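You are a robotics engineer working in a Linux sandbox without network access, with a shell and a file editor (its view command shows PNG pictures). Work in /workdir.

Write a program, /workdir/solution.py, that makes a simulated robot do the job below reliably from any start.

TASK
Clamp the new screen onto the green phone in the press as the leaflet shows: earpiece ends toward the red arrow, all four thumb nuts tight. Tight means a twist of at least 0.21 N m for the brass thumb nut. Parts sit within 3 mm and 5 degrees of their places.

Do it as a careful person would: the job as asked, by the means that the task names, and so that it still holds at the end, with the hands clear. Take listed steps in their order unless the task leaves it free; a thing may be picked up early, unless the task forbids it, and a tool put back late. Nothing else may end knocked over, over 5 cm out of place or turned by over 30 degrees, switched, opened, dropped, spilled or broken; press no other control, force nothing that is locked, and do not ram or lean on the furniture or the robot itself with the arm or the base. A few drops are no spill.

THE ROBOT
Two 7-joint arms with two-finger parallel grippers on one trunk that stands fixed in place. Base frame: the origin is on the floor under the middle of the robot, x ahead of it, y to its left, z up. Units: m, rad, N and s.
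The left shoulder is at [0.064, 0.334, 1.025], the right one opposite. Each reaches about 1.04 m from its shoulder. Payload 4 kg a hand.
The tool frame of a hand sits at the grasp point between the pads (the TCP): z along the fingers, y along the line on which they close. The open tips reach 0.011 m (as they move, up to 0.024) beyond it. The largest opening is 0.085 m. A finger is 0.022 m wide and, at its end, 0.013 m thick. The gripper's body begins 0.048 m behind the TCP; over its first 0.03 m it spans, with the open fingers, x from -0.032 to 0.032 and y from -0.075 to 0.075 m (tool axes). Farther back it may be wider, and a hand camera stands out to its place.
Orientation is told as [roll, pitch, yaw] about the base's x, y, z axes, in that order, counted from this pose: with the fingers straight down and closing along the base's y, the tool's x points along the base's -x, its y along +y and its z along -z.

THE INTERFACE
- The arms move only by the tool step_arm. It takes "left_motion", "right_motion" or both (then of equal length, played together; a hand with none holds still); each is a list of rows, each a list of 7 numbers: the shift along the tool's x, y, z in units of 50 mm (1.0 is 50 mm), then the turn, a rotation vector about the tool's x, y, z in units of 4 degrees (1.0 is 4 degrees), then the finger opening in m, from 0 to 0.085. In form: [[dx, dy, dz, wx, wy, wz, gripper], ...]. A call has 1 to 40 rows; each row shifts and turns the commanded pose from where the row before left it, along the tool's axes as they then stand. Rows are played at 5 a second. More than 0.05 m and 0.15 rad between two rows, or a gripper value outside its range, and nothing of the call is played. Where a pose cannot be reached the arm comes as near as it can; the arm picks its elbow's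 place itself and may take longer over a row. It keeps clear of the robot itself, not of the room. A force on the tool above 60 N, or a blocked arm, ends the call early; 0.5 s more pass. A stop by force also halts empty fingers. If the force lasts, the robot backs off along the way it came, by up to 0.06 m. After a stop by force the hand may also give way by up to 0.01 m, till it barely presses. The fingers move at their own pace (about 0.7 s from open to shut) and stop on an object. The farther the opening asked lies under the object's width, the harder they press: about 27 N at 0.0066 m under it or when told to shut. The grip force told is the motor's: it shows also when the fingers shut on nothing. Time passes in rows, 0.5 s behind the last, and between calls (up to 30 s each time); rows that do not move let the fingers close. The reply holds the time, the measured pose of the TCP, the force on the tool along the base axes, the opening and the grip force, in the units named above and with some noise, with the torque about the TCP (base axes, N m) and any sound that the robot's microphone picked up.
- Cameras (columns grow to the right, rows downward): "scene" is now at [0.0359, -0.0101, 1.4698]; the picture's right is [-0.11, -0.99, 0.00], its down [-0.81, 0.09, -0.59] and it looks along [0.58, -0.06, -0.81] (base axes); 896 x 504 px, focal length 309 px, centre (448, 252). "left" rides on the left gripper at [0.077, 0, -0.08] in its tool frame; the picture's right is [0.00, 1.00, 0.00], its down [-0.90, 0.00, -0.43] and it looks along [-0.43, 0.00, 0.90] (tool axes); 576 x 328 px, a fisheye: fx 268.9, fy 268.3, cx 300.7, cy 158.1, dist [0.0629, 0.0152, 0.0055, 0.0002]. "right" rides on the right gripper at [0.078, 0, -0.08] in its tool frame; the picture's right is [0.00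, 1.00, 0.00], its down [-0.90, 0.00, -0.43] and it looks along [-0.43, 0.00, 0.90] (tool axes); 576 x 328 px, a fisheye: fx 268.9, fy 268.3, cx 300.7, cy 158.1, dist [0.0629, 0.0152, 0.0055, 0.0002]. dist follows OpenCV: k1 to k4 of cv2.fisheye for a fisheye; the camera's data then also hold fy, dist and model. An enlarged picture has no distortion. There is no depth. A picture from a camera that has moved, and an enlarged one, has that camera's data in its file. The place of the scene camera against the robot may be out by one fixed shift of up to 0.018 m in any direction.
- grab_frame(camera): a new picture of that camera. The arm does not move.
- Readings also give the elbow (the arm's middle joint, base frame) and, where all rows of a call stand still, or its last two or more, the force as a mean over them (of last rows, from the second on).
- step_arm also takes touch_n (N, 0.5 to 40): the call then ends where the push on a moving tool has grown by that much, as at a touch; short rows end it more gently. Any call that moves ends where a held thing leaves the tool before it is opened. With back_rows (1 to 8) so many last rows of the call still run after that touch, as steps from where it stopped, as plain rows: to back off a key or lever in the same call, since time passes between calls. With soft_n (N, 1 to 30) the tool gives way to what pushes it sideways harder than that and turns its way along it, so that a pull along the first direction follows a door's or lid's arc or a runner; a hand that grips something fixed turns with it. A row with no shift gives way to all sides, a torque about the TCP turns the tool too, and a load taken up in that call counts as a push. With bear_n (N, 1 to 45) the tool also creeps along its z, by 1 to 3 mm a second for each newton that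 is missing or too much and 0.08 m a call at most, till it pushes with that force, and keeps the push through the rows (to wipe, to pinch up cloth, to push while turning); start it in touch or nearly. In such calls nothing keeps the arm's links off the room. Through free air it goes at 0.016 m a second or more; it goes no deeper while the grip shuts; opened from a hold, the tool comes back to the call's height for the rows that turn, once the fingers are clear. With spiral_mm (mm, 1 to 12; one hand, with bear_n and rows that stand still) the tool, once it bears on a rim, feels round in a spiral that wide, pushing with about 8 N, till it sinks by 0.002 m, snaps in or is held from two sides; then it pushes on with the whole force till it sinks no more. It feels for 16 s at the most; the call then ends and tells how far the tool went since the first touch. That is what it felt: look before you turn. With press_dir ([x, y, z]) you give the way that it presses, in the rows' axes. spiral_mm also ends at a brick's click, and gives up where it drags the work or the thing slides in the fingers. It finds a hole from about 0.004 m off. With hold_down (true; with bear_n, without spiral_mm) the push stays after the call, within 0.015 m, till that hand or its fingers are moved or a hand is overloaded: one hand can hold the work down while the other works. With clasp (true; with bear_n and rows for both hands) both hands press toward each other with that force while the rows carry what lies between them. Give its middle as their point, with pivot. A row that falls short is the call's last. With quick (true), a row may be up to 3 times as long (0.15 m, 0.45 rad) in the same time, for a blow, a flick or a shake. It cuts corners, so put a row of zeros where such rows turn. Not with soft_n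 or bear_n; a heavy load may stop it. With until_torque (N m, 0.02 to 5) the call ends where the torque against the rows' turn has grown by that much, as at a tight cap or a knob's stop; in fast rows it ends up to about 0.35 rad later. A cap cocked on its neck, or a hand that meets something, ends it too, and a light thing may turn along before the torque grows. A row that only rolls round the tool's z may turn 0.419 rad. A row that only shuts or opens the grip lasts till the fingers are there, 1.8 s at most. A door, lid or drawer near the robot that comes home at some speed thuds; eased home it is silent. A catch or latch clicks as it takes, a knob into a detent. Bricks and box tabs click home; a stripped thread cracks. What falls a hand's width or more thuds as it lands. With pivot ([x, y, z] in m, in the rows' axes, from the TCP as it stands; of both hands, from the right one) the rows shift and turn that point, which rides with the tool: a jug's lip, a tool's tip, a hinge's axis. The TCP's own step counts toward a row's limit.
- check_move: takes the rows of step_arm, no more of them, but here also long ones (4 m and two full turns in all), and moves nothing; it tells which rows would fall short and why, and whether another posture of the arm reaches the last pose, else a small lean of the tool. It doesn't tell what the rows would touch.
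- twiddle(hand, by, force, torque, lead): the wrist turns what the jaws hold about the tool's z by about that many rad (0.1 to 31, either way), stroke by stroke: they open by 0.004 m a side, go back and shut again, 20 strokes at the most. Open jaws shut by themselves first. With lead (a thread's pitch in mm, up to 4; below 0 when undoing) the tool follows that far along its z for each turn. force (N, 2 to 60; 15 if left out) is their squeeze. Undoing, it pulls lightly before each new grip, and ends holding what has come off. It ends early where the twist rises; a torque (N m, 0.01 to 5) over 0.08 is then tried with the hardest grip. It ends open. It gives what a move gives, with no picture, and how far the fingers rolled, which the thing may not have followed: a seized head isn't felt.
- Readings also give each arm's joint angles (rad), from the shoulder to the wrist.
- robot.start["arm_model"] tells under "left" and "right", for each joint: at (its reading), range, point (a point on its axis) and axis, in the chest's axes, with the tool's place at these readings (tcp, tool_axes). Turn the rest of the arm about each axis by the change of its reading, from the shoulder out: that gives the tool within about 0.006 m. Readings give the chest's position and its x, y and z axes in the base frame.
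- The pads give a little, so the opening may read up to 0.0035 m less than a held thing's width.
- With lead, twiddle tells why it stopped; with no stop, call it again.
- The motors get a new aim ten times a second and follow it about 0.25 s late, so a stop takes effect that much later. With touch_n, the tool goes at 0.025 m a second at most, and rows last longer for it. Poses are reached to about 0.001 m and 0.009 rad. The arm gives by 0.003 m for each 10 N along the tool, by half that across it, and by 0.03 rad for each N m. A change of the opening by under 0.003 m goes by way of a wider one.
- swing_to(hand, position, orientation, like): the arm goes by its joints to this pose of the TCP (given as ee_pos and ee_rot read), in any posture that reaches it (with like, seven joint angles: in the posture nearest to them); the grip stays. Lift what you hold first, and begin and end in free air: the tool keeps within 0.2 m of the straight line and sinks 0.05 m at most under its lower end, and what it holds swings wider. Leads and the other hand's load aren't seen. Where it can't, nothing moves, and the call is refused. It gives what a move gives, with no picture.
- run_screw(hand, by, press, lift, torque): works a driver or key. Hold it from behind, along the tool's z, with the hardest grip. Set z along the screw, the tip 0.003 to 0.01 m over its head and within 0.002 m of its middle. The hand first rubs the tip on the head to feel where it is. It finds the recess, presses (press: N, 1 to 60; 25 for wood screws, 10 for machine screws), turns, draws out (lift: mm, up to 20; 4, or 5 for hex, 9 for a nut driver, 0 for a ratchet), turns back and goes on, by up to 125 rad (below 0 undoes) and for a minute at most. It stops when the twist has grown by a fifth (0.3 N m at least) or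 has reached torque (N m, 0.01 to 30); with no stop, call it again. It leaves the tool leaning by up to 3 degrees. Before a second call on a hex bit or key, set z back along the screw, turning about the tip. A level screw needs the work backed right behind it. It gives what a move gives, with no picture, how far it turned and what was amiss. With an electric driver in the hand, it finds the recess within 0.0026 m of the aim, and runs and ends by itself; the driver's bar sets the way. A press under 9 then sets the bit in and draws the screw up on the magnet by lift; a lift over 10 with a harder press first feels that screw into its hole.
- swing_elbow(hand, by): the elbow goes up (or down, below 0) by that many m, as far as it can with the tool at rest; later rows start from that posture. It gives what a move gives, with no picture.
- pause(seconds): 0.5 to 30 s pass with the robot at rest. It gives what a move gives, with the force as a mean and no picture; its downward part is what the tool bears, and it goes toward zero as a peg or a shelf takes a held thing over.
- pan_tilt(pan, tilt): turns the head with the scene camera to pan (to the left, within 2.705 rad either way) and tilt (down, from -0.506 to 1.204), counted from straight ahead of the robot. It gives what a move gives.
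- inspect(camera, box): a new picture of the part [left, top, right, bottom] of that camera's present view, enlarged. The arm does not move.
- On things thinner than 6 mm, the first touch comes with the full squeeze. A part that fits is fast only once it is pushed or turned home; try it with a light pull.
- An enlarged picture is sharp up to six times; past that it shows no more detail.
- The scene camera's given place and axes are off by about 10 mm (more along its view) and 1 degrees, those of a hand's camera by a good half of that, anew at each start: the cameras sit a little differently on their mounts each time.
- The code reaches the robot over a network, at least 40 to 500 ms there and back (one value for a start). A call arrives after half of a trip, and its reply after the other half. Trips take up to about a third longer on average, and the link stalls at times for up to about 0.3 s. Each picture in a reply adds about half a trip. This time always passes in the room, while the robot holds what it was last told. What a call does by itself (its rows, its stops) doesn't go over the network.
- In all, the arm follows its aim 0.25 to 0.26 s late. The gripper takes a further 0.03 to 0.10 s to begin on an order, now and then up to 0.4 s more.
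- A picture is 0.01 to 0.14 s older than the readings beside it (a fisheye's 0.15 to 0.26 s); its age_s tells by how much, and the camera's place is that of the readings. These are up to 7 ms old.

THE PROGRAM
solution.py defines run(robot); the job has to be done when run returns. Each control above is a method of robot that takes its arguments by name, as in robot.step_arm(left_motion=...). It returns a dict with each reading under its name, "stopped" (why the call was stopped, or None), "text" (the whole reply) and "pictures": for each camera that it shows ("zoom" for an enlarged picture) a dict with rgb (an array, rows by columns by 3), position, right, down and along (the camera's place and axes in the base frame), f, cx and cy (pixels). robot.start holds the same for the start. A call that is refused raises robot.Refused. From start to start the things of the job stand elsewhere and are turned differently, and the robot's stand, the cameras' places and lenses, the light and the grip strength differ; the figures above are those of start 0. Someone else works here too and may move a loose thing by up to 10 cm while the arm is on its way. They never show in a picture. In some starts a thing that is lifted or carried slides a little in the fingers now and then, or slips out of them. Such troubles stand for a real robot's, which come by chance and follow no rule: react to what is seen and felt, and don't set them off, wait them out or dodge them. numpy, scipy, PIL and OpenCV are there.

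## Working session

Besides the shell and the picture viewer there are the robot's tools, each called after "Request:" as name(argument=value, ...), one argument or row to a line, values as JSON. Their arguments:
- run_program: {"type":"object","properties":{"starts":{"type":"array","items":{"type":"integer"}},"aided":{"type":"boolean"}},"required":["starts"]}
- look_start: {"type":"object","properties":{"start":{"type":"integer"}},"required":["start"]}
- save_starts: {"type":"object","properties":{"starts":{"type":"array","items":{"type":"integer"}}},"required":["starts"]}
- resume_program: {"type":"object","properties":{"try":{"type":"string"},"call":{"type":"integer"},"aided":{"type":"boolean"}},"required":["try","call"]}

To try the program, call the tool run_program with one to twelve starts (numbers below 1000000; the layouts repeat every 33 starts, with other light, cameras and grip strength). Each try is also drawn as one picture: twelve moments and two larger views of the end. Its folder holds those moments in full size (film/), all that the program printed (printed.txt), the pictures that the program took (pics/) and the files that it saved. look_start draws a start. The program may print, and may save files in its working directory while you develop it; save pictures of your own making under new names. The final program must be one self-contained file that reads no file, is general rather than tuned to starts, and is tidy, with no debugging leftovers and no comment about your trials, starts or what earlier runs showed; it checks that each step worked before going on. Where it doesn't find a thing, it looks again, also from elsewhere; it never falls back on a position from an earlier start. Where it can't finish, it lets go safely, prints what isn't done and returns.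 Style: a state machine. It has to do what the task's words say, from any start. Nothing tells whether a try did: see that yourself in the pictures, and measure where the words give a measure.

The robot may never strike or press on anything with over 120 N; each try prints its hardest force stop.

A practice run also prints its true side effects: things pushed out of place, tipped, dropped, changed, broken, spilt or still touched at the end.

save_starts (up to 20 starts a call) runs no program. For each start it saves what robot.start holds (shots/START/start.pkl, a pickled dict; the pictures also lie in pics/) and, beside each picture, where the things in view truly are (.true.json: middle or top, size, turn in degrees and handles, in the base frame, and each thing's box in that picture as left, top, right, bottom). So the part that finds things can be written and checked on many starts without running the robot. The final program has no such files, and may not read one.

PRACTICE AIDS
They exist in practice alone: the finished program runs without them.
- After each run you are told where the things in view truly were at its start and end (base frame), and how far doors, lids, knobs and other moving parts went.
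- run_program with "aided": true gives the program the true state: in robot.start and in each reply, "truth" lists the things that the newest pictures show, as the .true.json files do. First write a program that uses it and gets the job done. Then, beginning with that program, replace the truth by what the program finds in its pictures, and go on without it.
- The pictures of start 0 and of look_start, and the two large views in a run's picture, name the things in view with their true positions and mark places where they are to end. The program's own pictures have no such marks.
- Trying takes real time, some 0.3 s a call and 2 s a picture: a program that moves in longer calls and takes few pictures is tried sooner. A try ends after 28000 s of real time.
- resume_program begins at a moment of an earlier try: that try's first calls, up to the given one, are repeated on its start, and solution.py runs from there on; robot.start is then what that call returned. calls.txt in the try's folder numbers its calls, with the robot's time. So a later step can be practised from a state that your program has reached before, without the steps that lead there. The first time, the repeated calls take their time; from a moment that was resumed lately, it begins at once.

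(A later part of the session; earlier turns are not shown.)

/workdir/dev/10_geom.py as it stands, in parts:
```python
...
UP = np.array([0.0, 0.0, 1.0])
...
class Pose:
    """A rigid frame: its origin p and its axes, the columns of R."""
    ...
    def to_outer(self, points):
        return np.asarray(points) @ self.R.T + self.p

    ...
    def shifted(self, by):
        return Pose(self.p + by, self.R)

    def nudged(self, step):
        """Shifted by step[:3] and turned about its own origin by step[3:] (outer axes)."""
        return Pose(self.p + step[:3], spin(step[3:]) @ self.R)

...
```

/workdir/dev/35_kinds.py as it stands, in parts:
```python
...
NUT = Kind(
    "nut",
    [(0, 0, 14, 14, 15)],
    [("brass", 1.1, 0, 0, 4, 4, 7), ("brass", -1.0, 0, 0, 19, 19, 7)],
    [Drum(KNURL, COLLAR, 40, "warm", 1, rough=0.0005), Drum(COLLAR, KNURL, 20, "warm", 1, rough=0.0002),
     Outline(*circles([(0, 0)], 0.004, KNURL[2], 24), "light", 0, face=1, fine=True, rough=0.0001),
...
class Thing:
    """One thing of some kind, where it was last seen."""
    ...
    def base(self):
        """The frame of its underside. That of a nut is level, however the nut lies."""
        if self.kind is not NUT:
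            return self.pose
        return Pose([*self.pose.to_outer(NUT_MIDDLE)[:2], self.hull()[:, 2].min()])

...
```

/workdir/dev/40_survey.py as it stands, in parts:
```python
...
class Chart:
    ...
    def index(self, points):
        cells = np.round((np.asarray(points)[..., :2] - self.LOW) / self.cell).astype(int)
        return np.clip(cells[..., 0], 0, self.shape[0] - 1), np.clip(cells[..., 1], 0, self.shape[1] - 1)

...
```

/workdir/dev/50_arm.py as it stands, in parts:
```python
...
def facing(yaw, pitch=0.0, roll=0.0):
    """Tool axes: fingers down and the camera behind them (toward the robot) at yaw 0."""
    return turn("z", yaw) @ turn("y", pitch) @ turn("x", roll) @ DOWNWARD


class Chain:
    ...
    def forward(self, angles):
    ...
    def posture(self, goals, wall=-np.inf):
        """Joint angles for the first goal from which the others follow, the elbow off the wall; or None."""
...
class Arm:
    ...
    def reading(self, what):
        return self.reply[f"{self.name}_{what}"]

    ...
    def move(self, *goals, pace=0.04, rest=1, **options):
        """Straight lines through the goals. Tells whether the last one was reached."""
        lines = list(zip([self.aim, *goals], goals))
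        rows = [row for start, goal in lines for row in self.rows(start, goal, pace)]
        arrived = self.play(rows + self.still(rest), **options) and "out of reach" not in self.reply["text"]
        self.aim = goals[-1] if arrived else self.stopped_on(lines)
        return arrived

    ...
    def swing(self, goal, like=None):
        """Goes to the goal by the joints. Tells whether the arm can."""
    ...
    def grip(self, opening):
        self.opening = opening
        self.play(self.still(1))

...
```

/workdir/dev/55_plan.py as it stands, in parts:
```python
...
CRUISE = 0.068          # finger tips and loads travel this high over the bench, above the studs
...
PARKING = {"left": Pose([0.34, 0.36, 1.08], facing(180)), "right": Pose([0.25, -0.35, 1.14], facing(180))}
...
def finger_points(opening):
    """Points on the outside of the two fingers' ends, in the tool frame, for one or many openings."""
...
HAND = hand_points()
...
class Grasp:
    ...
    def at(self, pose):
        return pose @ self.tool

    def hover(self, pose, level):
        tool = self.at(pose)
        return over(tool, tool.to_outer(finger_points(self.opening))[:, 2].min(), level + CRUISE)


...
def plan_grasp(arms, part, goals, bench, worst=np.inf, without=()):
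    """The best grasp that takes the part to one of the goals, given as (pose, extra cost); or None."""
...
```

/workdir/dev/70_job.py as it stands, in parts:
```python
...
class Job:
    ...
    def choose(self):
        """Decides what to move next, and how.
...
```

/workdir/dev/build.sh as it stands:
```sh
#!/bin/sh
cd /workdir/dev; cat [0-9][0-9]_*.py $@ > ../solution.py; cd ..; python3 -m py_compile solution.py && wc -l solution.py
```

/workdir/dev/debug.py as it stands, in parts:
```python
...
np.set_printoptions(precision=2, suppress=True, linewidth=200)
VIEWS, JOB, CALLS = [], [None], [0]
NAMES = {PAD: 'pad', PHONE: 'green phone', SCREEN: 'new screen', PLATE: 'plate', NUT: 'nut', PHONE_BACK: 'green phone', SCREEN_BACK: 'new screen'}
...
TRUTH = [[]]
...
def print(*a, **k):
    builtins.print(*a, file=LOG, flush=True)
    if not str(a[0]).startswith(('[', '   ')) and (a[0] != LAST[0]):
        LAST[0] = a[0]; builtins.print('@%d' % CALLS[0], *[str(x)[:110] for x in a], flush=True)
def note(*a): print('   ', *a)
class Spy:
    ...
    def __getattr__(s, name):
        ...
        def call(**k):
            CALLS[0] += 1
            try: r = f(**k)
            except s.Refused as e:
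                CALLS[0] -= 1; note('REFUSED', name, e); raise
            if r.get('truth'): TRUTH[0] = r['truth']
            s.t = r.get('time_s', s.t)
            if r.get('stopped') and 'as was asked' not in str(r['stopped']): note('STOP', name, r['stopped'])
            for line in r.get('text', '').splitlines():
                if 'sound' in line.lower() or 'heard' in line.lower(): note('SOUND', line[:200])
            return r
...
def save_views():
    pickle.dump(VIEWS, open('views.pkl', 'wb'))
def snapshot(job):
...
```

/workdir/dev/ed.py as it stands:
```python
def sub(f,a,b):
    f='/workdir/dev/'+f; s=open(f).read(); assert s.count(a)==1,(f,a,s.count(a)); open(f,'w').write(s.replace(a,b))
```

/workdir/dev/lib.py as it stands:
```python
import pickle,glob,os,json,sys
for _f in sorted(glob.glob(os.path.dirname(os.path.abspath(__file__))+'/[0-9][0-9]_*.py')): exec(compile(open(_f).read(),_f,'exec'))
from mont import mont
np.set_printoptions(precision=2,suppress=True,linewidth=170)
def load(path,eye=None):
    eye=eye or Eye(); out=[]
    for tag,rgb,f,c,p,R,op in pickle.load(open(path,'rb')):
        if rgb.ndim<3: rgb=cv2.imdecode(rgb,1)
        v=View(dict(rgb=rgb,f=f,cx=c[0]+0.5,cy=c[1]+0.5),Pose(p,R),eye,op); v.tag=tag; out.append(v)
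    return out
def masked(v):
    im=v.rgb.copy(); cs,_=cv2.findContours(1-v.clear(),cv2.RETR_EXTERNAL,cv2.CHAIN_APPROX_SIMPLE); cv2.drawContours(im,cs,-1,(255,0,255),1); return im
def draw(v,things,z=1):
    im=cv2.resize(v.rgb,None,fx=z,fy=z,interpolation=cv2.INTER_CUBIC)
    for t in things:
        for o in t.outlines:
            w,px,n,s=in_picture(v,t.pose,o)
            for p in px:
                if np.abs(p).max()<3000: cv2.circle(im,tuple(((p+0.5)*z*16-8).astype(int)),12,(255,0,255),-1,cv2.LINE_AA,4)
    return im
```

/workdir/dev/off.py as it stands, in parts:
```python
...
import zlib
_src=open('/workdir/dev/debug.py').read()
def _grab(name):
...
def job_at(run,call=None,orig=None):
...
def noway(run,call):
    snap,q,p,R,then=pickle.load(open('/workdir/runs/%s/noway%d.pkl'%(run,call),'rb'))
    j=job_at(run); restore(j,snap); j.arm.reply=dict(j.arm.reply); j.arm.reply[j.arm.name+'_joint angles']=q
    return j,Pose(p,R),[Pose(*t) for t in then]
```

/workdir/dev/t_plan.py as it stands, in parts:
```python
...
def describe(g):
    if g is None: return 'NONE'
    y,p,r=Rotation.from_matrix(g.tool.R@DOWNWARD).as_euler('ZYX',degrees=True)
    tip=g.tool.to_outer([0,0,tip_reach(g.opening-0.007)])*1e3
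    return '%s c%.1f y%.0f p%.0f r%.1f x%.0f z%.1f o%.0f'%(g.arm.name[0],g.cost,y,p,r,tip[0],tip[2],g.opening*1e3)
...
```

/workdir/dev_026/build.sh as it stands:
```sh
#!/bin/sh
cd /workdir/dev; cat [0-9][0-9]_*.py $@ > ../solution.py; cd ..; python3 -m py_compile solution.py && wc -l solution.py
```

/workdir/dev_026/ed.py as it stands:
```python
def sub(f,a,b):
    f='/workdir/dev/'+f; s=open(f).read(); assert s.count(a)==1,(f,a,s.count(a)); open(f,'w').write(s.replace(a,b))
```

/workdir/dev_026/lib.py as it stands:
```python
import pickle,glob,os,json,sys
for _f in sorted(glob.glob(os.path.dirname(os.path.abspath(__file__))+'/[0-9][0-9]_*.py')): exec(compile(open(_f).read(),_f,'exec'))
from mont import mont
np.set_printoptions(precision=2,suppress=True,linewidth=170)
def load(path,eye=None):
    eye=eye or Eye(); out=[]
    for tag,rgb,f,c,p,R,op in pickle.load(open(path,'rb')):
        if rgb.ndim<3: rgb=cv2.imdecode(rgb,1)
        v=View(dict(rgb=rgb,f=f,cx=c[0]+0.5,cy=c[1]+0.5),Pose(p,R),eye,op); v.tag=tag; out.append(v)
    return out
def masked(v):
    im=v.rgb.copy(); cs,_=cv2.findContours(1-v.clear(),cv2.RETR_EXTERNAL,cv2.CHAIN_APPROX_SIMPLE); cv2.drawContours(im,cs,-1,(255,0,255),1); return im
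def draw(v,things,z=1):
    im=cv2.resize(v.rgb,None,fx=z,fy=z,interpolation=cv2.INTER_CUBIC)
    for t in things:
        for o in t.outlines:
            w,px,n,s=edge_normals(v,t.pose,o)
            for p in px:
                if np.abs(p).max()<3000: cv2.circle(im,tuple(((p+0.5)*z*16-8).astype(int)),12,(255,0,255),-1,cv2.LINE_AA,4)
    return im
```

```bash
cd /workdir/dev; ./L 041_start33 325 400 185 | grep -v "sight_load"; sed -n 362,373p ../runs/041_start33/calls.txt | tr '\n' ';'; echo; echo; ./L 041_start36 180 425 175 | grep -v "sight_load\|twiddle"
```

```text
[327 1125s] take width 28.1 force 32
 STOP swing_to stopped (right hand): the held thing left the tool; the commanded pose is now the measured one
no drop stopped (right hand): the held thing left the tool; the commanded pose is now the measured one
lower: the nut has left the fingers
[339 1148s] survey nut nut
[339 1148s] choose nut carry r c0.0 y180 p0 r0.0 x0,0 z3.6 o40 goal [636.23 -212.23 788.41]
[343 1161s] approach m1.00 [543.77 -403.94 747.71] tilt 179.2 | true [543. -404. 747.] tilt 180 yaw -65.0 carry r c0.0 y180 p0 r0.0 x0,0 z3.6 o40 goal [636.23 -212.23 788.41]
[343 1161s] choose nut carry r c15.0 y-150 p-180 r0.0 x0,0 z15.8 o40 goal [580. 35. 758.08]
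[347 1180s] approach m1.00 [708.78 -132.78 747.72] tilt 179.1 | true [708. -133. 747.] tilt 180 yaw -96.0 carry r c0.2 y-150 p180 r0.0 x0,0 z15.7 o40 goal [580. 35. 758.08]
[352 1191s] take width 27.7 force 33
[358 1207s] choose nut carry r c11.7 y180 p144 r0.0 x6,-0 z9.6 o40 goal [509.8 -15. 756.43]
[363 1228s] approach m0.97 [543.62 -403.17 747.76] tilt 178.9 | true [543. -404. 747.] tilt 180 yaw -65.0 carry r c3.2 y-180 p144 r0.0 x6,0 z9.4 o40 goal [509.8 -15. 756.43]
[368 1239s] take width 28.0 force 39
 STOP swing_to stopped (right hand): the arm was blocked (upper arm on something outside); the commanded pose is now the measured one
carry: stopped (right hand): the arm was blocked (upper arm on something outside); the commanded pose is now the measured one
[384 1274s] survey nut nut
[384 1274s] choose nut carry r c11.8 y105 p144 r0.0 x2,-6 z9.6 o40 goal [509.8 -15. 756.43]
[387 1296s] approach m0.99 [542.02 -402.15 747.62] tilt 179.5 | true [542. -403. 747.] tilt 180 yaw -65.0 carry r c3.2 y120 p144 r0.0 x3,-5 z9.5 o40 goal [509.8 -15. 756.43]
[392 1308s] take width 28.1 force 39
[400 1335s] choose nut carry r c4.6 y-0 p60 r0.0 x-6,0 z6.9 o40 goal [580. -15. 742.88]
362 1227.5 s step_arm;363 1227.7 s inspect;364 1230.1 s step_arm;365 1233.8 s step_arm;366 1235.6 s step_arm;367 1239.3 s step_arm;368 1239.5 s inspect;369 1241.0 s step_arm;370 1244.6 s swing_to;371 1246.1 s step_arm;372 1248.7 s swing_to;373 1249.9 s step_arm;

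lower: the nut has left the fingers
[193 565s] survey nut nut nut
[193 565s] choose nut carry r c0.0 y-180 p0 r0.0 x0,0 z3.6 o40 goal [473.85 -262.68 788.18]
[196 581s] approach m1.00 [494.48 -434.35 747.15] tilt 0.5 | true [494. -434. 747.] tilt 0 yaw 119.0 carry r c0.0 y-180 p0 r0.0 x0,0 z3.6 o40 goal [473.85 -262.68 788.18]
 STOP step_arm stopped in row 13 (right hand): the held thing left the tool; the commanded pose is now the measured one
[200 591s] take width 18.2 force 0
take: the nut did not come up
[209 606s] survey nut nut nut
[209 606s] choose nut carry r c0.0 y150 p0 r0.0 x0,0 z3.6 o40 goal [473.85 -262.68 788.18]
[212 618s] approach m1.00 [494.61 -436.18 747.1] tilt 0.1 | true [494. -436. 747.] tilt 0 yaw 119.0 carry r c0.0 y150 p0 r0.0 x0,0 z3.6 o40 goal [473.85 -262.68 788.18]
[217 629s] take width 28.1 force 22
[229 648s] start_nut caught
[247 828s] turn_nut m1.00 [473.46 -263.18 787.5] tilt 0.3 | true [474. -263. 787.] tilt 0 yaw 146.0
[247 828s] choose nut carry r c3.9 y-90 p-18 r0.0 x0,-2 z3.9 o40 goal [480. -305. 739.58]
[253 848s] approach m1.00 [503.16 -516.18 747.12] tilt 0.3 | true [503. -517. 747.] tilt 0 yaw -69.0 carry r c0.3 y-90 p-12 r0.0 x0,-1 z3.8 o40 goal [480. -305. 739.58]
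[258 859s] take width 27.9 force 23
[265 881s] choose nut carry r c0.1 y165 p0 r0.0 x0,0 z3.6 o40 goal [585.85 -262.78 788.18]
[268 893s] approach m1.00 [479.78 -303.84 747.1] tilt 0.1 | true [479. -304. 747.] tilt 0 yaw 108.0 carry r c0.1 y165 p0 r0.0 x0,0 z3.6 o40 goal [585.85 -262.78 788.18]
[273 903s] take width 28.2 force 22
DROP nut 52 true [586. -167. 787.] tilt 0 yaw 24.0
lower: the nut has left the fingers
[290 932s] survey nut LOST nut nut
[290 932s] choose nut carry r c0.0 y180 p0 r0.0 x0,0 z3.6 o40 goal [585.85 -262.78 788.18]
[293 958s] approach m0.99 [525.28 -355.28 747.46] tilt 179.2 | true [524. -355. 747.] tilt 180 yaw -90.0 carry r c0.0 y180 p0 r0.0 x0,0 z3.6 o40 goal [585.85 -262.78 788.18]
[293 958s] choose nut carry r c11.9 y180 p144 r0.0 x6,-0 z9.5 o40 goal [519.8 -15. 756.29]
[296 977s] approach m0.13 [507.87 -374.2 742.65] tilt 20.5 | true [484. -391. 747.] tilt 180 yaw -91.0 carry r c11.9 y180 p144 r0.0 x6,-0 z9.5 o40 goal [519.8 -15. 756.29]
approach: the nut is not where it should be
[304 1002s] survey nut LOST nut nut nut
[304 1002s] choose nut carry r c0.0 y180 p0 r0.0 x0,0 z3.6 o40 goal [585.85 -262.78 788.18]
[307 1029s] approach m1.00 [483.95 -391.02 747.48] tilt 179.1 | true [484. -391. 747.] tilt 180 yaw -91.0 carry r c0.0 y180 p0 r0.0 x0,0 z3.6 o40 goal [585.85 -262.78 788.18]
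[307 1029s] choose nut carry r c11.9 y-165 p144 r0.0 x6,2 z9.6 o40 goal [519.8 -15. 756.29]
[310 1049s] approach m0.86 [483.91 -390.7 747.57] tilt 178.8 | true [484. -391. 747.] tilt 180 yaw -91.0 carry r c3.0 y-150 p150 r0.0 x5,3 z10.5 o40 goal [519.8 -15. 756.29]
[315 1072s] take width 28.1 force 23
 REFUSED swing_to it found no way there; nothing moved
 STOP swing_to stopped (right hand): the held thing left the tool; the commanded pose is now the measured one
carry: stopped (right hand): the held thing left the tool; the commanded pose is now the measured one
[326 1088s] survey LOST nut nut nut nut
[326 1088s] choose nut carry r c3.0 y-150 p150 r0.0 x5,3 z10.5 o40 goal [519.8 -15. 756.29]
choose: the nut is not in sight
[333 1123s] survey nut nut
[333 1123s] choose nut carry r c0.0 y180 p0 r0.0 x0,0 z3.6 o40 goal [585.85 -262.78 788.18]
[336 1136s] approach m0.97 [485.2 -383.54 747.45] tilt 179.3 | true [485. -384. 747.] tilt 180 yaw -96.0 carry r c0.0 y180 p0 r0.0 x0,0 z3.6 o40 goal [585.85 -262.78 788.18]
[336 1136s] choose nut carry r c11.9 y165 p144 r0.0 x6,-2 z9.5 o40 goal [519.8 -15. 756.29]
[339 1169s] approach m0.96 [484.53 -383.59 747.45] tilt 179.3 | true [485. -384. 747.] tilt 180 yaw -96.0 carry r c3.1 y165 p144 r0.0 x6,-2 z9.5 o40 goal [519.8 -15. 756.29]
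[344 1179s] take width 27.7 force 23
[352 1205s] choose nut carry r c4.8 y-0 p60 r0.0 x-6,0 z6.9 o40 goal [530. -65. 742.74]
[356 1240s] approach m0.90 [528.04 -15.12 756.32] tilt 90.2 | true [528. -15. 757.] tilt 90 yaw -90.0 carry r c1.3 y-0 p60 r0.0 x-6,0 z6.9 o40 goal [530. -65. 742.74]
[361 1261s] take width 27.4 force 21
[369 1291s] choose nut carry r c0.0 y-0 p0 r0.0 x0,0 z3.6 o40 goal [585.85 -262.78 788.18]
[374 1308s] approach m0.98 [530.7 -64.93 750.26] tilt 0.1 | true [530. -66. 750.] tilt 0 yaw -74.0 carry r c0.0 y0 p0 r0.0 x0,0 z3.6 o40 goal [585.85 -262.78 788.18]
[379 1318s] take width 26.8 force 27
[396 1342s] start_nut caught
[414 1520s] turn_nut m0.97 [585.8 -262.8 786.97] tilt 0.3 | true [586. -263. 787.] tilt 0 yaw -84.0
[414 1520s] choose nut NONE
choose: no way to take the nut
[422 1564s] survey LOST nut
[422 1564s] choose nut NONE
choose: the nut is not in sight
```

```bash
cd /workdir/dev && python3 - <<'E'
from ed import sub
sub('debug.py',"""            if r.get('truth'): TRUTH[0] = r['truth']
""","""            if r.get('truth'): TRUTH[0] = r['truth']
            TRACE.append((CALLS[0], name, k, {n: r[n] for n in r if n.startswith(('left_', 'right_')) or n in ('stopped', 'time_s')}))
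""")
sub('debug.py',"VIEWS, JOB, CALLS = [], [None], [0]","VIEWS, JOB, CALLS, TRACE = [], [None], [0], []")
sub('debug.py',"""    pickle.dump(VIEWS, open('views.pkl', 'wb'))""","""    pickle.dump(VIEWS, open('views.pkl', 'wb')); pickle.dump(TRACE, open('trace.pkl', 'wb'))""")
E
cat > ../solution.py <<'E'
def run(robot):
    s = robot.start
    print({k: s[k] for k in ('right_joint angles', 'right_elbow', 'right_ee_pos', 'right_ee_rot', 'right_ft_force', 'stopped')})
    robot.grab_frame(camera='scene')
E
python3 - <<'E'
from off import *
snaps=pickle.load(open('/workdir/runs/041_start36/snaps.pkl','rb'))
for c,s in snaps.items():
    if c>170: print(c,[(np.round(t[1]*1e3).tolist(),round(Pose(t[1],t[2]).tilt)) for t in s['loose']])
j=job_at('041_start33',358); print(j.bench.wall)
E
./L 041_start39 50 66 170;./L 041_start39 108 122 170; ./L 041_start39 358 480 170 | grep -v twiddle
```

```text
193 [([494.0, -435.0, 740.0], 0), ([503.0, -517.0, 740.0], 1), ([440.0, -236.0, 751.0], 89)]
209 [([503.0, -517.0, 740.0], 1), ([438.0, -235.0, 750.0], 91), ([494.0, -436.0, 740.0], 0)]
247 [([503.0, -517.0, 740.0], 1), ([438.0, -235.0, 750.0], 91)]
265 [([480.0, -305.0, 740.0], 0), ([438.0, -235.0, 750.0], 91)]
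290 [([525.0, -357.0, 740.0], 0)]
293 [([525.0, -355.0, 755.0], 179)]
304 [([483.0, -391.0, 740.0], 0)]
307 [([484.0, -391.0, 755.0], 179)]
326 []
333 [([439.0, -237.0, 750.0], 90), ([484.0, -385.0, 740.0], 0)]
336 [([439.0, -237.0, 750.0], 90), ([485.0, -384.0, 755.0], 179)]
352 [([439.0, -237.0, 750.0], 90), ([520.0, -15.0, 756.0], 90)]
369 [([439.0, -237.0, 750.0], 90), ([530.0, -65.0, 743.0], 0)]
414 [([439.0, -237.0, 750.0], 90)]
422 []
429 [([590.0, -279.0, 746.0], 0)]
440 []
447 [([471.0, -287.0, 743.0], 0)]
458 []
465 []
472 []
479 [([472.0, -286.0, 743.0], 0)]
490 []
497 [([589.0, -279.0, 746.0], 0)]
508 []
-0.49000000000000665
[52] check off [-0.75 -0.04 -0.09 0.71 0.26 -0.27] m0.83 [579.39 -214.71 754.25] tilt 0.8 | true [580. -215. 754.] tilt 0 yaw -90.0
[52 162s] choose phone carry r c0.0 y180 p0 r0.0 x0,0 z1.5 o66 goal [580.12 -214.64 756.84]
[55 169s] approach m1.00 [493.46 -379.18 744.49] tilt 0.1 | true [493. -380. 744.] tilt 0 yaw -51.0 carry r c0.0 y180 p0 r0.0 x0,0 z1.5 o66 goal [580.12 -214.64 756.84]
 STOP step_arm stopped in row 15 (right hand): the held thing left the tool; the commanded pose is now the measured one
[59 179s] take width 50.1 force 0
take: the phone did not come up
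[108 325s] survey scr pad pla nut nut nut nut
[108 325s] choose screen carry r c10.2 y-0 p0 r9.0 x-24,1 z-4.2 o63 goal [530. -330. 739.84]
[111 354s] approach m1.00 [734.81 -137.6 747.21] tilt 9.5 | true [735. -138. 747.] tilt 9 yaw -172.0 carry r c5.8 y-0 p0 r9.0 x-24,1 z-4.4 o63 goal [530. -330. 739.84]
 STOP step_arm stopped in row 1 (right hand): the held thing left the tool; the commanded pose is now the measured one
[114 361s] take width 47.8 force 0
take: the screen is not between the fingers
[364 1251s] sight_load m0.96/0.35 off [0. 0. 0. -0. 0. -0.] slip [0.45 0.38 -0.32 -0.56 0.03 -0.06]
lower: the nut has left the fingers
[373 1265s] survey nut nut
[373 1265s] choose nut carry r c0.5 y-166 p0 r0.0 x0,0 z3.6 o40 goal [636.1 -262.66 788.44]
[380 1298s] approach m1.00 [616.23 -243.02 786.59] tilt 0.4 | true [616. -243. 787.] tilt 0 yaw -45.0 carry r c0.0 y165 p0 r0.0 x0,0 z3.6 o40 goal [636.1 -262.66 788.44]
[386 1305s] sight_load m0.96/0.69 off [-20.27 19.95 19.53 -0.44 0.41 -14.99] slip [-0.46 -0.06 0.9 0.08 -0.59 0.12]
[386 1305s] take width 28.0 force 39
[391 1311s] sight_load m0.96/0.50 off [-0.51 0.17 19.46 -0.11 0.04 -0.01] slip [-0.46 -0.07 0.93 0.12 -0.69 -0.05]
[394 1314s] sight_load m0.96/0.44 off [-0.17 -0.49 3.55 -0.05 0.07 0.13] slip [-0.45 -0.04 0.92 -0.02 -0.65 -0.12]
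[397 1317s] sight_load m0.96/0.41 off [0. 0.15 -2.2 0.11 0.3 0.06] slip [-0.53 0.02 1.03 -0.23 -0.93 -0.01]
[400 1327s] start_nut caught
[418 1516s] turn_nut m1.00 [636.61 -262.74 787.53] tilt 0.2 | true [636. -263. 787.] tilt 0 yaw -40.0
[418 1516s] choose nut carry r c16.4 y-180 p-180 r0.0 x0,0 z15.8 o40 goal [580. -15. 757.96]
[421 1531s] approach m0.93 [664.53 -163.22 759.73] tilt 179.2 | true [664. -164. 759.] tilt 180 yaw 126.0 carry r c1.5 y165 p-168 r0.0 x-2,1 z13.7 o40 goal [580. -15. 757
[426 1542s] sight_load m0.39/0.51 off [84.33 -148.12 67.17 -0.89 0.93 14.95] slip [-0.41 0.08 1.1 -1.19 0.04 -0.07]
[426 1542s] take width 27.3 force 43
[428 1546s] sight_load m0.35/0.51 off [0.68 -0.09 66. 0.01 1.05 0.] slip [-0.41 0.08 1.1 -1.19 0.04 -0.07]
lower: the nut is not where it should be
[440 1571s] survey nut
[440 1571s] choose nut carry r c2.6 y-134 p0 r0.0 x-0,-0 z4.8 o40 goal [524.14 -166.62 788.44]
[443 1584s] approach m0.92 [664.74 -162.52 759.69] tilt 179.4 | true [665. -162. 759.] tilt 180 yaw 121.0 carry r c2.6 y-134 p0 r0.0 x-0,-0 z4.8 o40 goal [524.14 -166.62 
[443 1584s] choose nut carry r c16.6 y0 p180 r0.0 x0,0 z15.9 o40 goal [580. -15. 757.96]
[446 1606s] approach m0.71 [664.05 -161.89 759.62] tilt 179.7 | true [665. -162. 759.] tilt 180 yaw 121.0 carry r c1.8 y0 p180 r0.0 x0,0 z15.9 o40 goal [580. -15. 757.96]
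[451 1628s] sight_load m0.59/0.51 off [83.23 -146.59 61.83 -16.25 1.11 179.25] slip [-3.57 0.24 -4.44 -0.65 10.54 -0.01]
[451 1628s] take width 28.0 force 37
[453 1641s] sight_load m0.58/0.51 off [-0. 0.94 65.16 -0.05 0.36 -0.] slip [-3.62 0.22 -4.3 -0.73 11.05 -0.15]
[455 1647s] sight_load m0.57/0.51 off [-0.65 -0.35 3.24 0.05 -0.02 -0.1] slip [-3.48 0.13 -4.33 -0.8 10.7 -0.19]
[457 1649s] sight_load m0.59/0.51 off [-0.39 -0.17 3.59 -0.12 -0.12 -0.1] slip [-3.38 0.19 -4.42 -0.67 10.6 -0.22]
[459 1651s] sight_load m0.59/0.51 off [-0.45 -0.25 3.63 -0.17 0.01 -0.13] slip [-3.42 0.19 -4.38 -0.63 10.65 -0.24]
[461 1653s] sight_load m0.59/0.51 off [-0.26 -0.08 3.43 -0.14 -0.01 -0.03] slip [-3.43 0.17 -4.41 -0.67 10.7 -0.14]
[463 1656s] sight_load m0.59/0.51 off [-0.36 -0.03 3.42 0.04 0.16 0.08] slip [-3.5 0.09 -4.4 -0.84 10.87 -0.05]
[465 1658s] sight_load m0.59/0.51 off [-0.47 0.1 3.28 -0.01 -0.07 0.07] slip [-3.36 0.14 -4.49 -0.8 10.64 -0.06]
[467 1660s] sight_load m0.57/0.51 off [-0.64 0.1 3.16 -0.02 -0.12 0.06] slip [-3.28 0.18 -4.63 -0.79 10.52 -0.06]
[469 1662s] sight_load m0.58/0.51 off [-0.36 0.16 3.24 0.03 -0.11 -0.01] slip [-3.32 0.18 -4.6 -0.83 10.6 -0.14]
[471 1664s] sight_load m0.55/0.51 off [-0.33 0.16 3.28 0.05 -0.08 -0.08] slip [-3.35 0.19 -4.55 -0.84 10.63 -0.21]
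[473 1666s] sight_load m0.59/0.51 off [0.09 0.29 3.27 -0.03 -0.13 -0.05] slip [-3.31 0.18 -4.56 -0.77 10.59 -0.18]
[475 1668s] sight_load m0.59/0.51 off [0.36 0.09 3.07 -0.04 0.11 -0.02] slip [-3.41 0.18 -4.57 -0.72 10.8 -0.13]
lower: the nut will not go in
```

Request:
resume_program(
  try="041_start33",
  call=370,
  aided=true,
)

```text
start 33: the program ran to its end; ended at 1107 s after 1 calls; force stops 0; side effects: none; picture: runs/042_start33/film.png
truly, at the start (base frame, m): orange rubber pad middle [0.515, 0.048, 0.753], turned -89.0 degrees; screenless green phone middle [0.465, -0.073, 0.755], turned -120.0 degrees; white-edged new screen middle [0.696, -0.161, 0.748], turned -180.0 degrees; orange rubber pad middle [0.701, 0.096, 0.75], turned 95.0 degrees; clear press plate middle [0.605, -0.386, 0.757], turned -99.0 degrees; brass thumb nut middle [0.755, -0.209, 0.747], turned 131.0 degrees; brass thumb nut middle [0.469, -0.42, 0.747], turned 179.0 degrees; brass thumb nut middle [0.468, -0.203, 0.747], turned 161.0 degrees; brass thumb nut middle [0.466, -0.346, 0.747], turned 31.0 degrees; flip phone middle [0.5, 0.245, 0.748], turned -86.0 degrees
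truly, at the end (base frame, m): orange rubber pad middle [0.58, -0.164, 0.754], turned -90.0 degrees; screenless green phone middle [0.581, -0.165, 0.761], turned -90.0 degrees; white-edged new screen middle [0.715, -0.173, 0.741], turned -179.0 degrees; orange rubber pad middle [0.58, -0.165, 0.768], turned 90.0 degrees; clear press plate middle [0.58, -0.165, 0.789], turned -90.0 degrees; brass thumb nut middle [0.732, -0.157, 0.75], turned 116.0 degrees; brass thumb nut middle [0.636, -0.213, 0.795], turned 119.0 degrees; brass thumb nut middle [0.636, -0.117, 0.787], turned -163.0 degrees; brass thumb nut middle [0.482, -0.3, 0.747], turned -29.0 degrees; flip phone middle [0.5, 0.245, 0.748], turned -86.0 degrees; travel charger middle [0.619, 0.244, 0.748], turned -96.0 degrees; earphones middle [0.715, 0.245, 0.748], turned -87.0 degrees; mailer right front ear middle [0.461, 0.43, 0.741], turned to -0.0 degrees (shut 90.0, open 0.0); mailer right inner wall middle [0.545, 0.359, 0.741], turned to 0.0 degrees (shut 90.0, open 0.0); mailer right wall top middle [0.545, 0.39, 0.741], turned to 0.0 degrees (shut 90.0, open 0.0); mailer right outer wall middle [0.545, 0.423, 0.741], turned to -0.0 degrees (shut 90.0, open 0.0)
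truly, parts that move: mailer right front ear turns from 90 (shut) to 0 (open) degrees: -0 at the start, -0 to -0 on the way, -0 at the end; mailer right inner wall turns from 90 (shut) to 0 (open) degrees: 0 at the start, 0 to 0 on the way, 0 at the end; mailer right wall top turns from 90 (shut) to 0 (open) degrees: 0 at the start, 0 to 0 on the way, 0 at the end; mailer right outer wall turns from 90 (shut) to 0 (open) degrees: -0 at the start, -0 to -0 on the way, -0 at the end; mailer front wall turns from 90 (shut) to 0 (open) degrees: 0 at the start, 0 to 0 on the way, 0 at the end; mailer right back ear turns from 90 (shut) to 0 (open) degrees: 0 at the start, 0 to 0 on the way, 0 at the end; mailer right lid wing turns from 90 (shut) to 0 (open) degrees: 0 at the start, 0 to 0 on the way, 0 at the end
{'right_joint angles': [0.749, 0.838, -0.389, 2.117, 1.948, 1.084, -2.745], 'right_elbow': [0.2909, -0.1237, 1.3065], 'right_ee_pos': [0.4978, -0.0146, 0.8309], 'right_ee_rot': [0.011, 0.928, -3.13], 'right_ft_force': [-0.5, 0.0, -0.5], 'stopped': None}
```

```bash
cd /workdir/dev && cat > t_tmp.py <<'E'
from off import *
j=job_at('041_start33',358); b=j.bench; arm=j.right
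j.choose(); print(describe(j.grasp)); g=j.grasp; part=j.part
print('aim',arm.aim.p,arm.joints)
q=arm.chain.posture([g.hover(part.pose,b.level),g.at(part.pose)],b.wall); print('hover',g.hover(part.pose,b.level).p,g.hover(part.pose,b.level).R[:,2],q,arm.chain.forward(q)[1][3])
g=plan_grasp([arm],part,[(g.goal,0)],b); print(describe(g))
h=g.hover(part.pose,b.level)
q=arm.chain.posture([h,g.at(part.pose)],b.wall); print('hover',h.p,h.R[:,2],q,arm.chain.forward(q)[1][3])
q1=np.array([0.749, 0.838, -0.389, 2.117, 1.948, 1.084, -2.745])
pts=np.vstack([HAND,finger_points(0.02)]); print('leave',b.wall+0.02-h.to_outer(pts)[:,1].min())
for s in np.linspace(0,1,11):
    t,jj,_=arm.chain.forward(q+s*(q1-q)); print('%.1f'%s,t.p,jj[3],jj[5])
E
python3 t_tmp.py; sed -n 358,378p ../runs/041_start33/calls.txt | tr '\n' ';'; ./L 041_start33 363 372 200 | grep sight_load
```

```text
carry r c11.7 y180 p144 r0.0 x6,-0 z9.6 o40 goal [509.8  -15.   756.43]
aim [0.58 0.03 0.83] [ 0.61  0.97  0.    0.99  0.    1.18 -0.61]
hover [ 0.55 -0.4   0.83] [-0.6  0.  -0.8] [-0.11  1.16  0.    0.77  0.07  1.85  0.11] [ 0.44 -0.38  1.19]
carry r c3.1 y180 p144 r0.0 x6,-0 z9.6 o40 goal [509.8  -15.   756.43]
hover [ 0.55 -0.4   0.83] [-0.6  0.  -0.8] [-0.11  1.16  0.    0.77  0.07  1.85  0.11] [ 0.44 -0.38  1.19]
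leave 0.0019607550828246723
0.0 [ 0.55 -0.4   0.83] [ 0.44 -0.38  1.19] [ 0.74 -0.4   1.08]
0.1 [ 0.54 -0.4   0.83] [ 0.44 -0.35  1.2 ] [ 0.72 -0.34  1.06]
0.2 [ 0.53 -0.4   0.83] [ 0.43 -0.31  1.22] [ 0.7  -0.27  1.05]
0.3 [ 0.53 -0.4   0.83] [ 0.43 -0.28  1.23] [ 0.66 -0.21  1.04]
0.4 [ 0.55 -0.39  0.84] [ 0.41 -0.25  1.24] [ 0.62 -0.15  1.03]
0.5 [ 0.57 -0.36  0.85] [ 0.4  -0.23  1.25] [ 0.57 -0.1   1.02]
0.6 [ 0.59 -0.31  0.85] [ 0.38 -0.2   1.26] [ 0.51 -0.06  1.01]
0.7 [ 0.6  -0.25  0.85] [ 0.36 -0.18  1.28] [ 0.44 -0.03  1.01]
0.8 [ 0.59 -0.17  0.85] [ 0.34 -0.16  1.29] [ 0.38 -0.01  1.01]
0.9 [ 0.56 -0.09  0.84] [ 0.32 -0.14  1.3 ] [ 0.31 -0.01  1.01]
1.0 [ 0.5  -0.02  0.83] [ 0.29 -0.12  1.31] [ 0.25 -0.02  1.02]
358 1206.6 s step_arm;359 1220.6 s step_arm;360 1223.2 s swing_to;361 1226.4 s swing_to;362 1227.5 s step_arm;363 1227.7 s inspect;364 1230.1 s step_arm;365 1233.8 s step_arm;366 1235.6 s step_arm;367 1239.3 s step_arm;368 1239.5 s inspect;369 1241.0 s step_arm;370 1244.6 s swing_to;371 1246.1 s step_arm;372 1248.7 s swing_to;373 1249.9 s step_arm;374 1254.4 s step_arm;375 1255.5 s step_arm;376 1260.6 s step_arm;377 1261.9 s step_arm;378 1263.2 s step_arm;[368 1239s] sight_load m0.97/0.73 off [32.94 -387.64 66.65 0.29 89.96 0.09] slip [-1.66 -0.03 -1.72 -0.12 0.86 -0.13]
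```

```bash
cd /workdir/dev && cat >> t_tmp.py <<'E'
tool=g.release@g.tool; lift=b.level+CRUISE-Thing(NUT,g.goal).base.p[2]; goal=tool.shifted(lift*UP)
ql=arm.chain.posture([goal,goal,tool],b.wall); print(goal.p,goal.R[:,2],ql)
j2,goal2,then2=noway('040_start11',386); q2=j2.right.chain.posture([goal2,goal2,*then2],j2.bench.wall); print(goal2.p,goal2.R[:,2],q2)
open('x_swing.py','w').write('''
A=Pose(%r,%r); QA=np.array(%r)
B=Pose(%r,%r); QB=np.array(%r)
C=Pose(%r,%r); QC=np.array(%r)
def experiment(job):
    arm=job.right
    job.left.swing(PARKING['left']); arm.grip(0.028)
    def go(tag,goal,like):
        q0,t0=arm.joints,job.robot.t
        try: ok=arm.swing(goal,like)
        except Setback as e: ok=str(e)[-90:]
        print(tag,ok,'dt %%.1f'%%(job.robot.t-t0),'dq %%.2f'%%np.abs(arm.joints-q0).max(),arm.joints,arm.reading('elbow'))
    hub=Pose([0.54,-0.165,0.93],facing(180))
    for k in range(4):
        go('hub%%d'%%k,hub,None)
        go('A',A.shifted((0.002*k,0.003*k,0.002*k)),QA)
        arm.move(arm.aim.shifted((0,0.002,0)),pace=0.005,touch_n=8)
        go('B',B.shifted((0.003*k,0,0)),QB)
    for k in range(3):
        go('hub%%d'%%k,hub,None)
        go('C',C.shifted((0,0,0.03*k)),QC)
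    go('hub',hub,None)
    q0=arm.joints
    for s in np.linspace(0,1,9)[1:]:
        q=q0+s*(QC-q0); go('C%%.2f'%%s,arm.chain.forward(q)[0],q)
'''%(h.p.tolist(),h.R.tolist(),q.tolist(),goal.p.tolist(),goal.R.tolist(),ql.tolist(),goal2.p.tolist(),goal2.R.tolist(),q2.tolist()))
E
python3 t_tmp.py | tail -2; sed -i 's/\[str(x)\[:110\] for x in a\]/[str(x)[:110] for x in a]/' debug.py; ./build.sh debug.py x_swing.py
```

```text
[ 0.5  -0.01  0.83] [ 0.81 -0.   -0.59] [ 0.78  0.84 -0.35  2.12  1.96  1.08 -2.78]
[ 0.51 -0.02  0.83] [ 0.86  0.   -0.5 ] [1.53 1.   0.7  2.16 2.24 0.5  2.83]
2255 solution.py
```

Request:
run_program(
  starts=[33],
  aided=true,
)

```text
start 33: the program ran to its end; ended at 141 s after 33 calls; force stops 0; side effects: none; picture: runs/043_start33/film.png
truly, at the start (base frame, m): orange rubber pad middle [0.515, 0.048, 0.753], turned -89.0 degrees; screenless green phone middle [0.465, -0.073, 0.755], turned -120.0 degrees; white-edged new screen middle [0.696, -0.161, 0.748], turned -180.0 degrees; orange rubber pad middle [0.701, 0.096, 0.75], turned 95.0 degrees; clear press plate middle [0.605, -0.386, 0.757], turned -99.0 degrees; brass thumb nut middle [0.755, -0.209, 0.747], turned 131.0 degrees; brass thumb nut middle [0.469, -0.42, 0.747], turned 179.0 degrees; brass thumb nut middle [0.468, -0.203, 0.747], turned 161.0 degrees; brass thumb nut middle [0.466, -0.346, 0.747], turned 31.0 degrees; flip phone middle [0.5, 0.245, 0.748], turned -86.0 degrees
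truly, at the end (base frame, m): orange rubber pad middle [0.515, 0.048, 0.753], turned -89.0 degrees; screenless green phone middle [0.465, -0.073, 0.755], turned -120.0 degrees; white-edged new screen middle [0.696, -0.161, 0.748], turned -180.0 degrees; orange rubber pad middle [0.701, 0.096, 0.75], turned 95.0 degrees; clear press plate middle [0.605, -0.386, 0.757], turned -99.0 degrees; brass thumb nut middle [0.755, -0.209, 0.747], turned 131.0 degrees; brass thumb nut middle [0.469, -0.42, 0.747], turned 179.0 degrees; brass thumb nut middle [0.468, -0.203, 0.747], turned 161.0 degrees; brass thumb nut middle [0.466, -0.346, 0.747], turned 31.0 degrees; flip phone middle [0.5, 0.245, 0.748], turned -86.0 degrees; travel charger middle [0.619, 0.244, 0.748], turned -96.0 degrees; earphones middle [0.715, 0.245, 0.748], turned -87.0 degrees; mailer right front ear middle [0.461, 0.43, 0.741], turned to -0.0 degrees (shut 90.0, open 0.0); mailer right inner wall middle [0.545, 0.359, 0.741], turned to 0.0 degrees (shut 90.0, open 0.0); mailer right wall top middle [0.545, 0.39, 0.741], turned to 0.0 degrees (shut 90.0, open 0.0); mailer right outer wall middle [0.545, 0.423, 0.741], turned to -0.0 degrees (shut 90.0, open 0.0)
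truly, parts that move: mailer right front ear turns from 90 (shut) to 0 (open) degrees: -0 at the start, -0 to -0 on the way, -0 at the end; mailer right inner wall turns from 90 (shut) to 0 (open) degrees: 0 at the start, 0 to 0 on the way, 0 at the end; mailer right wall top turns from 90 (shut) to 0 (open) degrees: 0 at the start, 0 to 0 on the way, 0 at the end; mailer right outer wall turns from 90 (shut) to 0 (open) degrees: -0 at the start, -0 to -0 on the way, -0 at the end; mailer front wall turns from 90 (shut) to 0 (open) degrees: 0 at the start, 0 to 0 on the way, 0 at the end
779, -0.2641, 1.3786]
@4 A True dt 3.0 dq 0.73 [-0.11  1.16  0.02  0.77  0.05  1.85  0.11] [0.4443, -0.3759, 1.1893]
@6 B True dt 9.2 dq 2.88 [ 0.75  0.85 -0.38  2.12  1.96  1.1  -2.77] [0.2958, -0.1181, 1.3049]
@7 hub1 True dt 8.0 dq 2.42 [ 0.31  0.57 -0.03  1.47  0.02  1.11 -0.35] [0.2793, -0.2637, 1.3798]
@8 A True dt 3.2 dq 0.75 [-0.1   1.17  0.02  0.75  0.05  1.86  0.11] [0.4436, -0.3733, 1.1921]
@10 B True dt 9.1 dq 2.88 [ 0.75  0.85 -0.38  2.11  1.97  1.09 -2.77] [0.2948, -0.1206, 1.3034]
@11 hub2 True dt 7.9 dq 2.43 [ 0.32  0.57 -0.02  1.47  0.02  1.11 -0.34] [0.2734, -0.2631, 1.3786]
@12 A True dt 3.1 dq 0.77 [-0.1   1.18  0.03  0.73  0.04  1.88  0.11] [0.4491, -0.3722, 1.1864]
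@14 B True dt 9.1 dq 2.86 [ 0.75  0.85 -0.38  2.1   1.97  1.09 -2.76] [0.292, -0.1183, 1.3031]
@15 hub3 True dt 7.9 dq 2.42 [ 0.31  0.57 -0.03  1.46  0.02  1.11 -0.34] [0.2805, -0.2653, 1.378]
@16 A True dt 3.1 dq 0.77 [-0.09  1.17  0.02  0.73  0.04  1.88  0.1 ] [0.4469, -0.3711, 1.1873]
@18 B True dt 9.1 dq 2.85 [ 0.74  0.85 -0.37  2.1   1.97  1.08 -2.75] [0.2941, -0.1223, 1.3032]
@19 hub0 True dt 7.9 dq 2.42 [ 0.31  0.57 -0.02  1.47  0.01  1.11 -0.34] [0.2751, -0.2676, 1.3805]
@20 C True dt 11.4 dq 3.17 [1.52 1.   0.69 2.16 2.23 0.51 2.83] [0.082, 0.0256, 1.2507]
@21 hub1 True dt 10.0 dq 3.15 [ 0.34  0.57  0.02  1.46 -0.01  1.11 -0.32] [0.2756, -0.2605, 1.3803]
@21 C False dt 0.0 dq 0.00 [ 0.34  0.57  0.02  1.46 -0.01  1.11 -0.32] [0.2756, -0.2605, 1.3803]
@22 hub2 True dt 1.1 dq 0.00 [ 0.34  0.57  0.02  1.46 -0.01  1.11 -0.32] [0.2756, -0.2605, 1.3803]
@22 C False dt 0.0 dq 0.00 [ 0.34  0.57  0.02  1.46 -0.01  1.11 -0.32] [0.2756, -0.2605, 1.3803]
@23 hub True dt 1.1 dq 0.00 [ 0.34  0.57  0.02  1.46 -0.01  1.11 -0.32] [0.2756, -0.2605, 1.3803]
@24 C0.12 True dt 2.1 dq 0.40 [0.48 0.62 0.1  1.55 0.27 1.04 0.08] [0.2804, -0.2191, 1.3653]
@25 C0.25 True dt 2.0 dq 0.37 [0.61 0.68 0.15 1.64 0.58 0.96 0.45] [0.281, -0.1798, 1.3513]
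@26 C0.38 True dt 2.0 dq 0.40 [0.76 0.73 0.24 1.72 0.85 0.89 0.85] [0.2679, -0.1411, 1.3431]
@27 C0.50 True dt 2.1 dq 0.39 [0.91 0.78 0.32 1.81 1.14 0.82 1.24] [0.2447, -0.0997, 1.3243]
@28 C0.62 True dt 2.0 dq 0.40 [1.06 0.83 0.41 1.9  1.42 0.75 1.64] [0.2175, -0.0591, 1.3074]
@29 C0.75 True dt 2.1 dq 0.41 [1.23 0.89 0.52 1.98 1.67 0.65 2.05] [0.1783, -0.0243, 1.2882]
@30 C0.88 True dt 2.0 dq 0.41 [1.35 0.93 0.58 2.07 1.95 0.6  2.46] [0.1403, -0.0005, 1.2745]
@31 C1.00 True dt 2.0 dq 0.37 [1.52 1.   0.69 2.16 2.23 0.51 2.84] [0.0812, 0.0254, 1.251]
```

```bash
cd /workdir/dev && python3 - <<'E'
s=open('x_swing.py').read()
s=s[:s.index("    hub=Pose")]+'''    hub=Pose([0.54,-0.165,0.93],facing(180)); rng=np.random.default_rng(1)
    import builtins
    def go(tag,goal,like):
        q0,t0=arm.joints,job.robot.t
        try: ok=arm.swing(goal,like)
        except Setback as e: ok=str(e)[-90:]
        dt,dq=job.robot.t-t0,np.abs(arm.joints-q0).max()
        odd=ok is not True or abs(dt-0.9-2.86*dq)>0.6 or like is not None and np.abs(arm.joints-like).max()>0.15
        print(('' if odd else '   ')+tag,ok,'dt %.1f dq %.2f'%(dt,dq),q0,like,arm.joints)
    go('hub',hub,None)
    for k in range(24):
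        a=A.nudged(rng.normal(size=6)*[.002,.002,.002,.01,.01,.01]); b=B.nudged(rng.normal(size=6)*[.003,.003,.003,.02,.02,.02])
        go('A',a,arm.chain.posture([a],-0.49))
        arm.move(a.shifted(-0.05*UP),a,a.shifted((0,0.002,0)),pace=0.02)
        go('B',b,arm.chain.posture([b,b.shifted(-0.066*UP)],-0.49))
'''
open('x_swing.py','w').write(s)
E
./build.sh debug.py x_swing.py
```

```text
2257 solution.py
```

Request:
run_program(
  starts=[33],
  aided=true,
)

```text
start 33: the program ran to its end; ended at 494 s after 75 calls; force stops 1, the hardest at 70 N; side effects: none; picture: runs/044_start33/film.png
truly, at the start (base frame, m): orange rubber pad middle [0.515, 0.048, 0.753], turned -89.0 degrees; screenless green phone middle [0.465, -0.073, 0.755], turned -120.0 degrees; white-edged new screen middle [0.696, -0.161, 0.748], turned -180.0 degrees; orange rubber pad middle [0.701, 0.096, 0.75], turned 95.0 degrees; clear press plate middle [0.605, -0.386, 0.757], turned -99.0 degrees; brass thumb nut middle [0.755, -0.209, 0.747], turned 131.0 degrees; brass thumb nut middle [0.469, -0.42, 0.747], turned 179.0 degrees; brass thumb nut middle [0.468, -0.203, 0.747], turned 161.0 degrees; brass thumb nut middle [0.466, -0.346, 0.747], turned 31.0 degrees; flip phone middle [0.5, 0.245, 0.748], turned -86.0 degrees
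truly, at the end (base frame, m): orange rubber pad middle [0.515, 0.048, 0.753], turned -89.0 degrees; screenless green phone middle [0.465, -0.073, 0.755], turned -120.0 degrees; white-edged new screen middle [0.696, -0.161, 0.748], turned -180.0 degrees; orange rubber pad middle [0.701, 0.096, 0.75], turned 95.0 degrees; clear press plate middle [0.605, -0.386, 0.757], turned -99.0 degrees; brass thumb nut middle [0.755, -0.209, 0.747], turned 131.0 degrees; brass thumb nut middle [0.469, -0.42, 0.747], turned 179.0 degrees; brass thumb nut middle [0.468, -0.203, 0.747], turned 161.0 degrees; brass thumb nut middle [0.466, -0.346, 0.747], turned 31.0 degrees; flip phone middle [0.5, 0.245, 0.748], turned -86.0 degrees; travel charger middle [0.619, 0.244, 0.748], turned -96.0 degrees; earphones middle [0.715, 0.245, 0.748], turned -87.0 degrees; mailer right front ear middle [0.461, 0.43, 0.741], turned to -0.0 degrees (shut 90.0, open 0.0); mailer right inner wall middle [0.545, 0.359, 0.741], turned to 0.0 degrees (shut 90.0, open 0.0); mailer right wall top middle [0.545, 0.39, 0.741], turned to 0.0 degrees (shut 90.0, open 0.0); mailer right outer wall middle [0.545, 0.423, 0.741], turned to -0.0 degrees (shut 90.0, open 0.0)
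truly, parts that move: mailer right front ear turns from 90 (shut) to 0 (open) degrees: -0 at the start, -0 to -0 on the way, -0 at the end; mailer right inner wall turns from 90 (shut) to 0 (open) degrees: 0 at the start, 0 to 0 on the way, 0 at the end; mailer right wall top turns from 90 (shut) to 0 (open) degrees: 0 at the start, 0 to 0 on the way, 0 at the end; mailer right outer wall turns from 90 (shut) to 0 (open) degrees: -0 at the start, -0 to -0 on the way, -0 at the end; mailer front wall turns from 90 (shut) to 0 (open) degrees: 0 at the start, 0 to 0 on the way, 0 at the end
@12 B at 70 N (the readings are from after the stop); the commanded pose is now the measured one dt 4.7 dq 1.29 [-0.11  1.15  0.01  0.81  0.07  1.83  0.11] [ 1.48  0.9   0.7   2.17 -0.74 -0.4  -0.38] [ 0.56  0.83  0.37  1.62 -0.23  0.54 -0.22]
@13 A ped (right hand): the held thing left the tool; the commanded pose is now the measured one dt 1.3 dq 0.01 [ 0.56  0.83  0.37  1.62 -0.23  0.54 -0.22] [-0.12  1.15  0.    0.79  0.07  1.83  0.11] [ 0.55  0.83  0.35  1.61 -0.23  0.55 -0.21]
```

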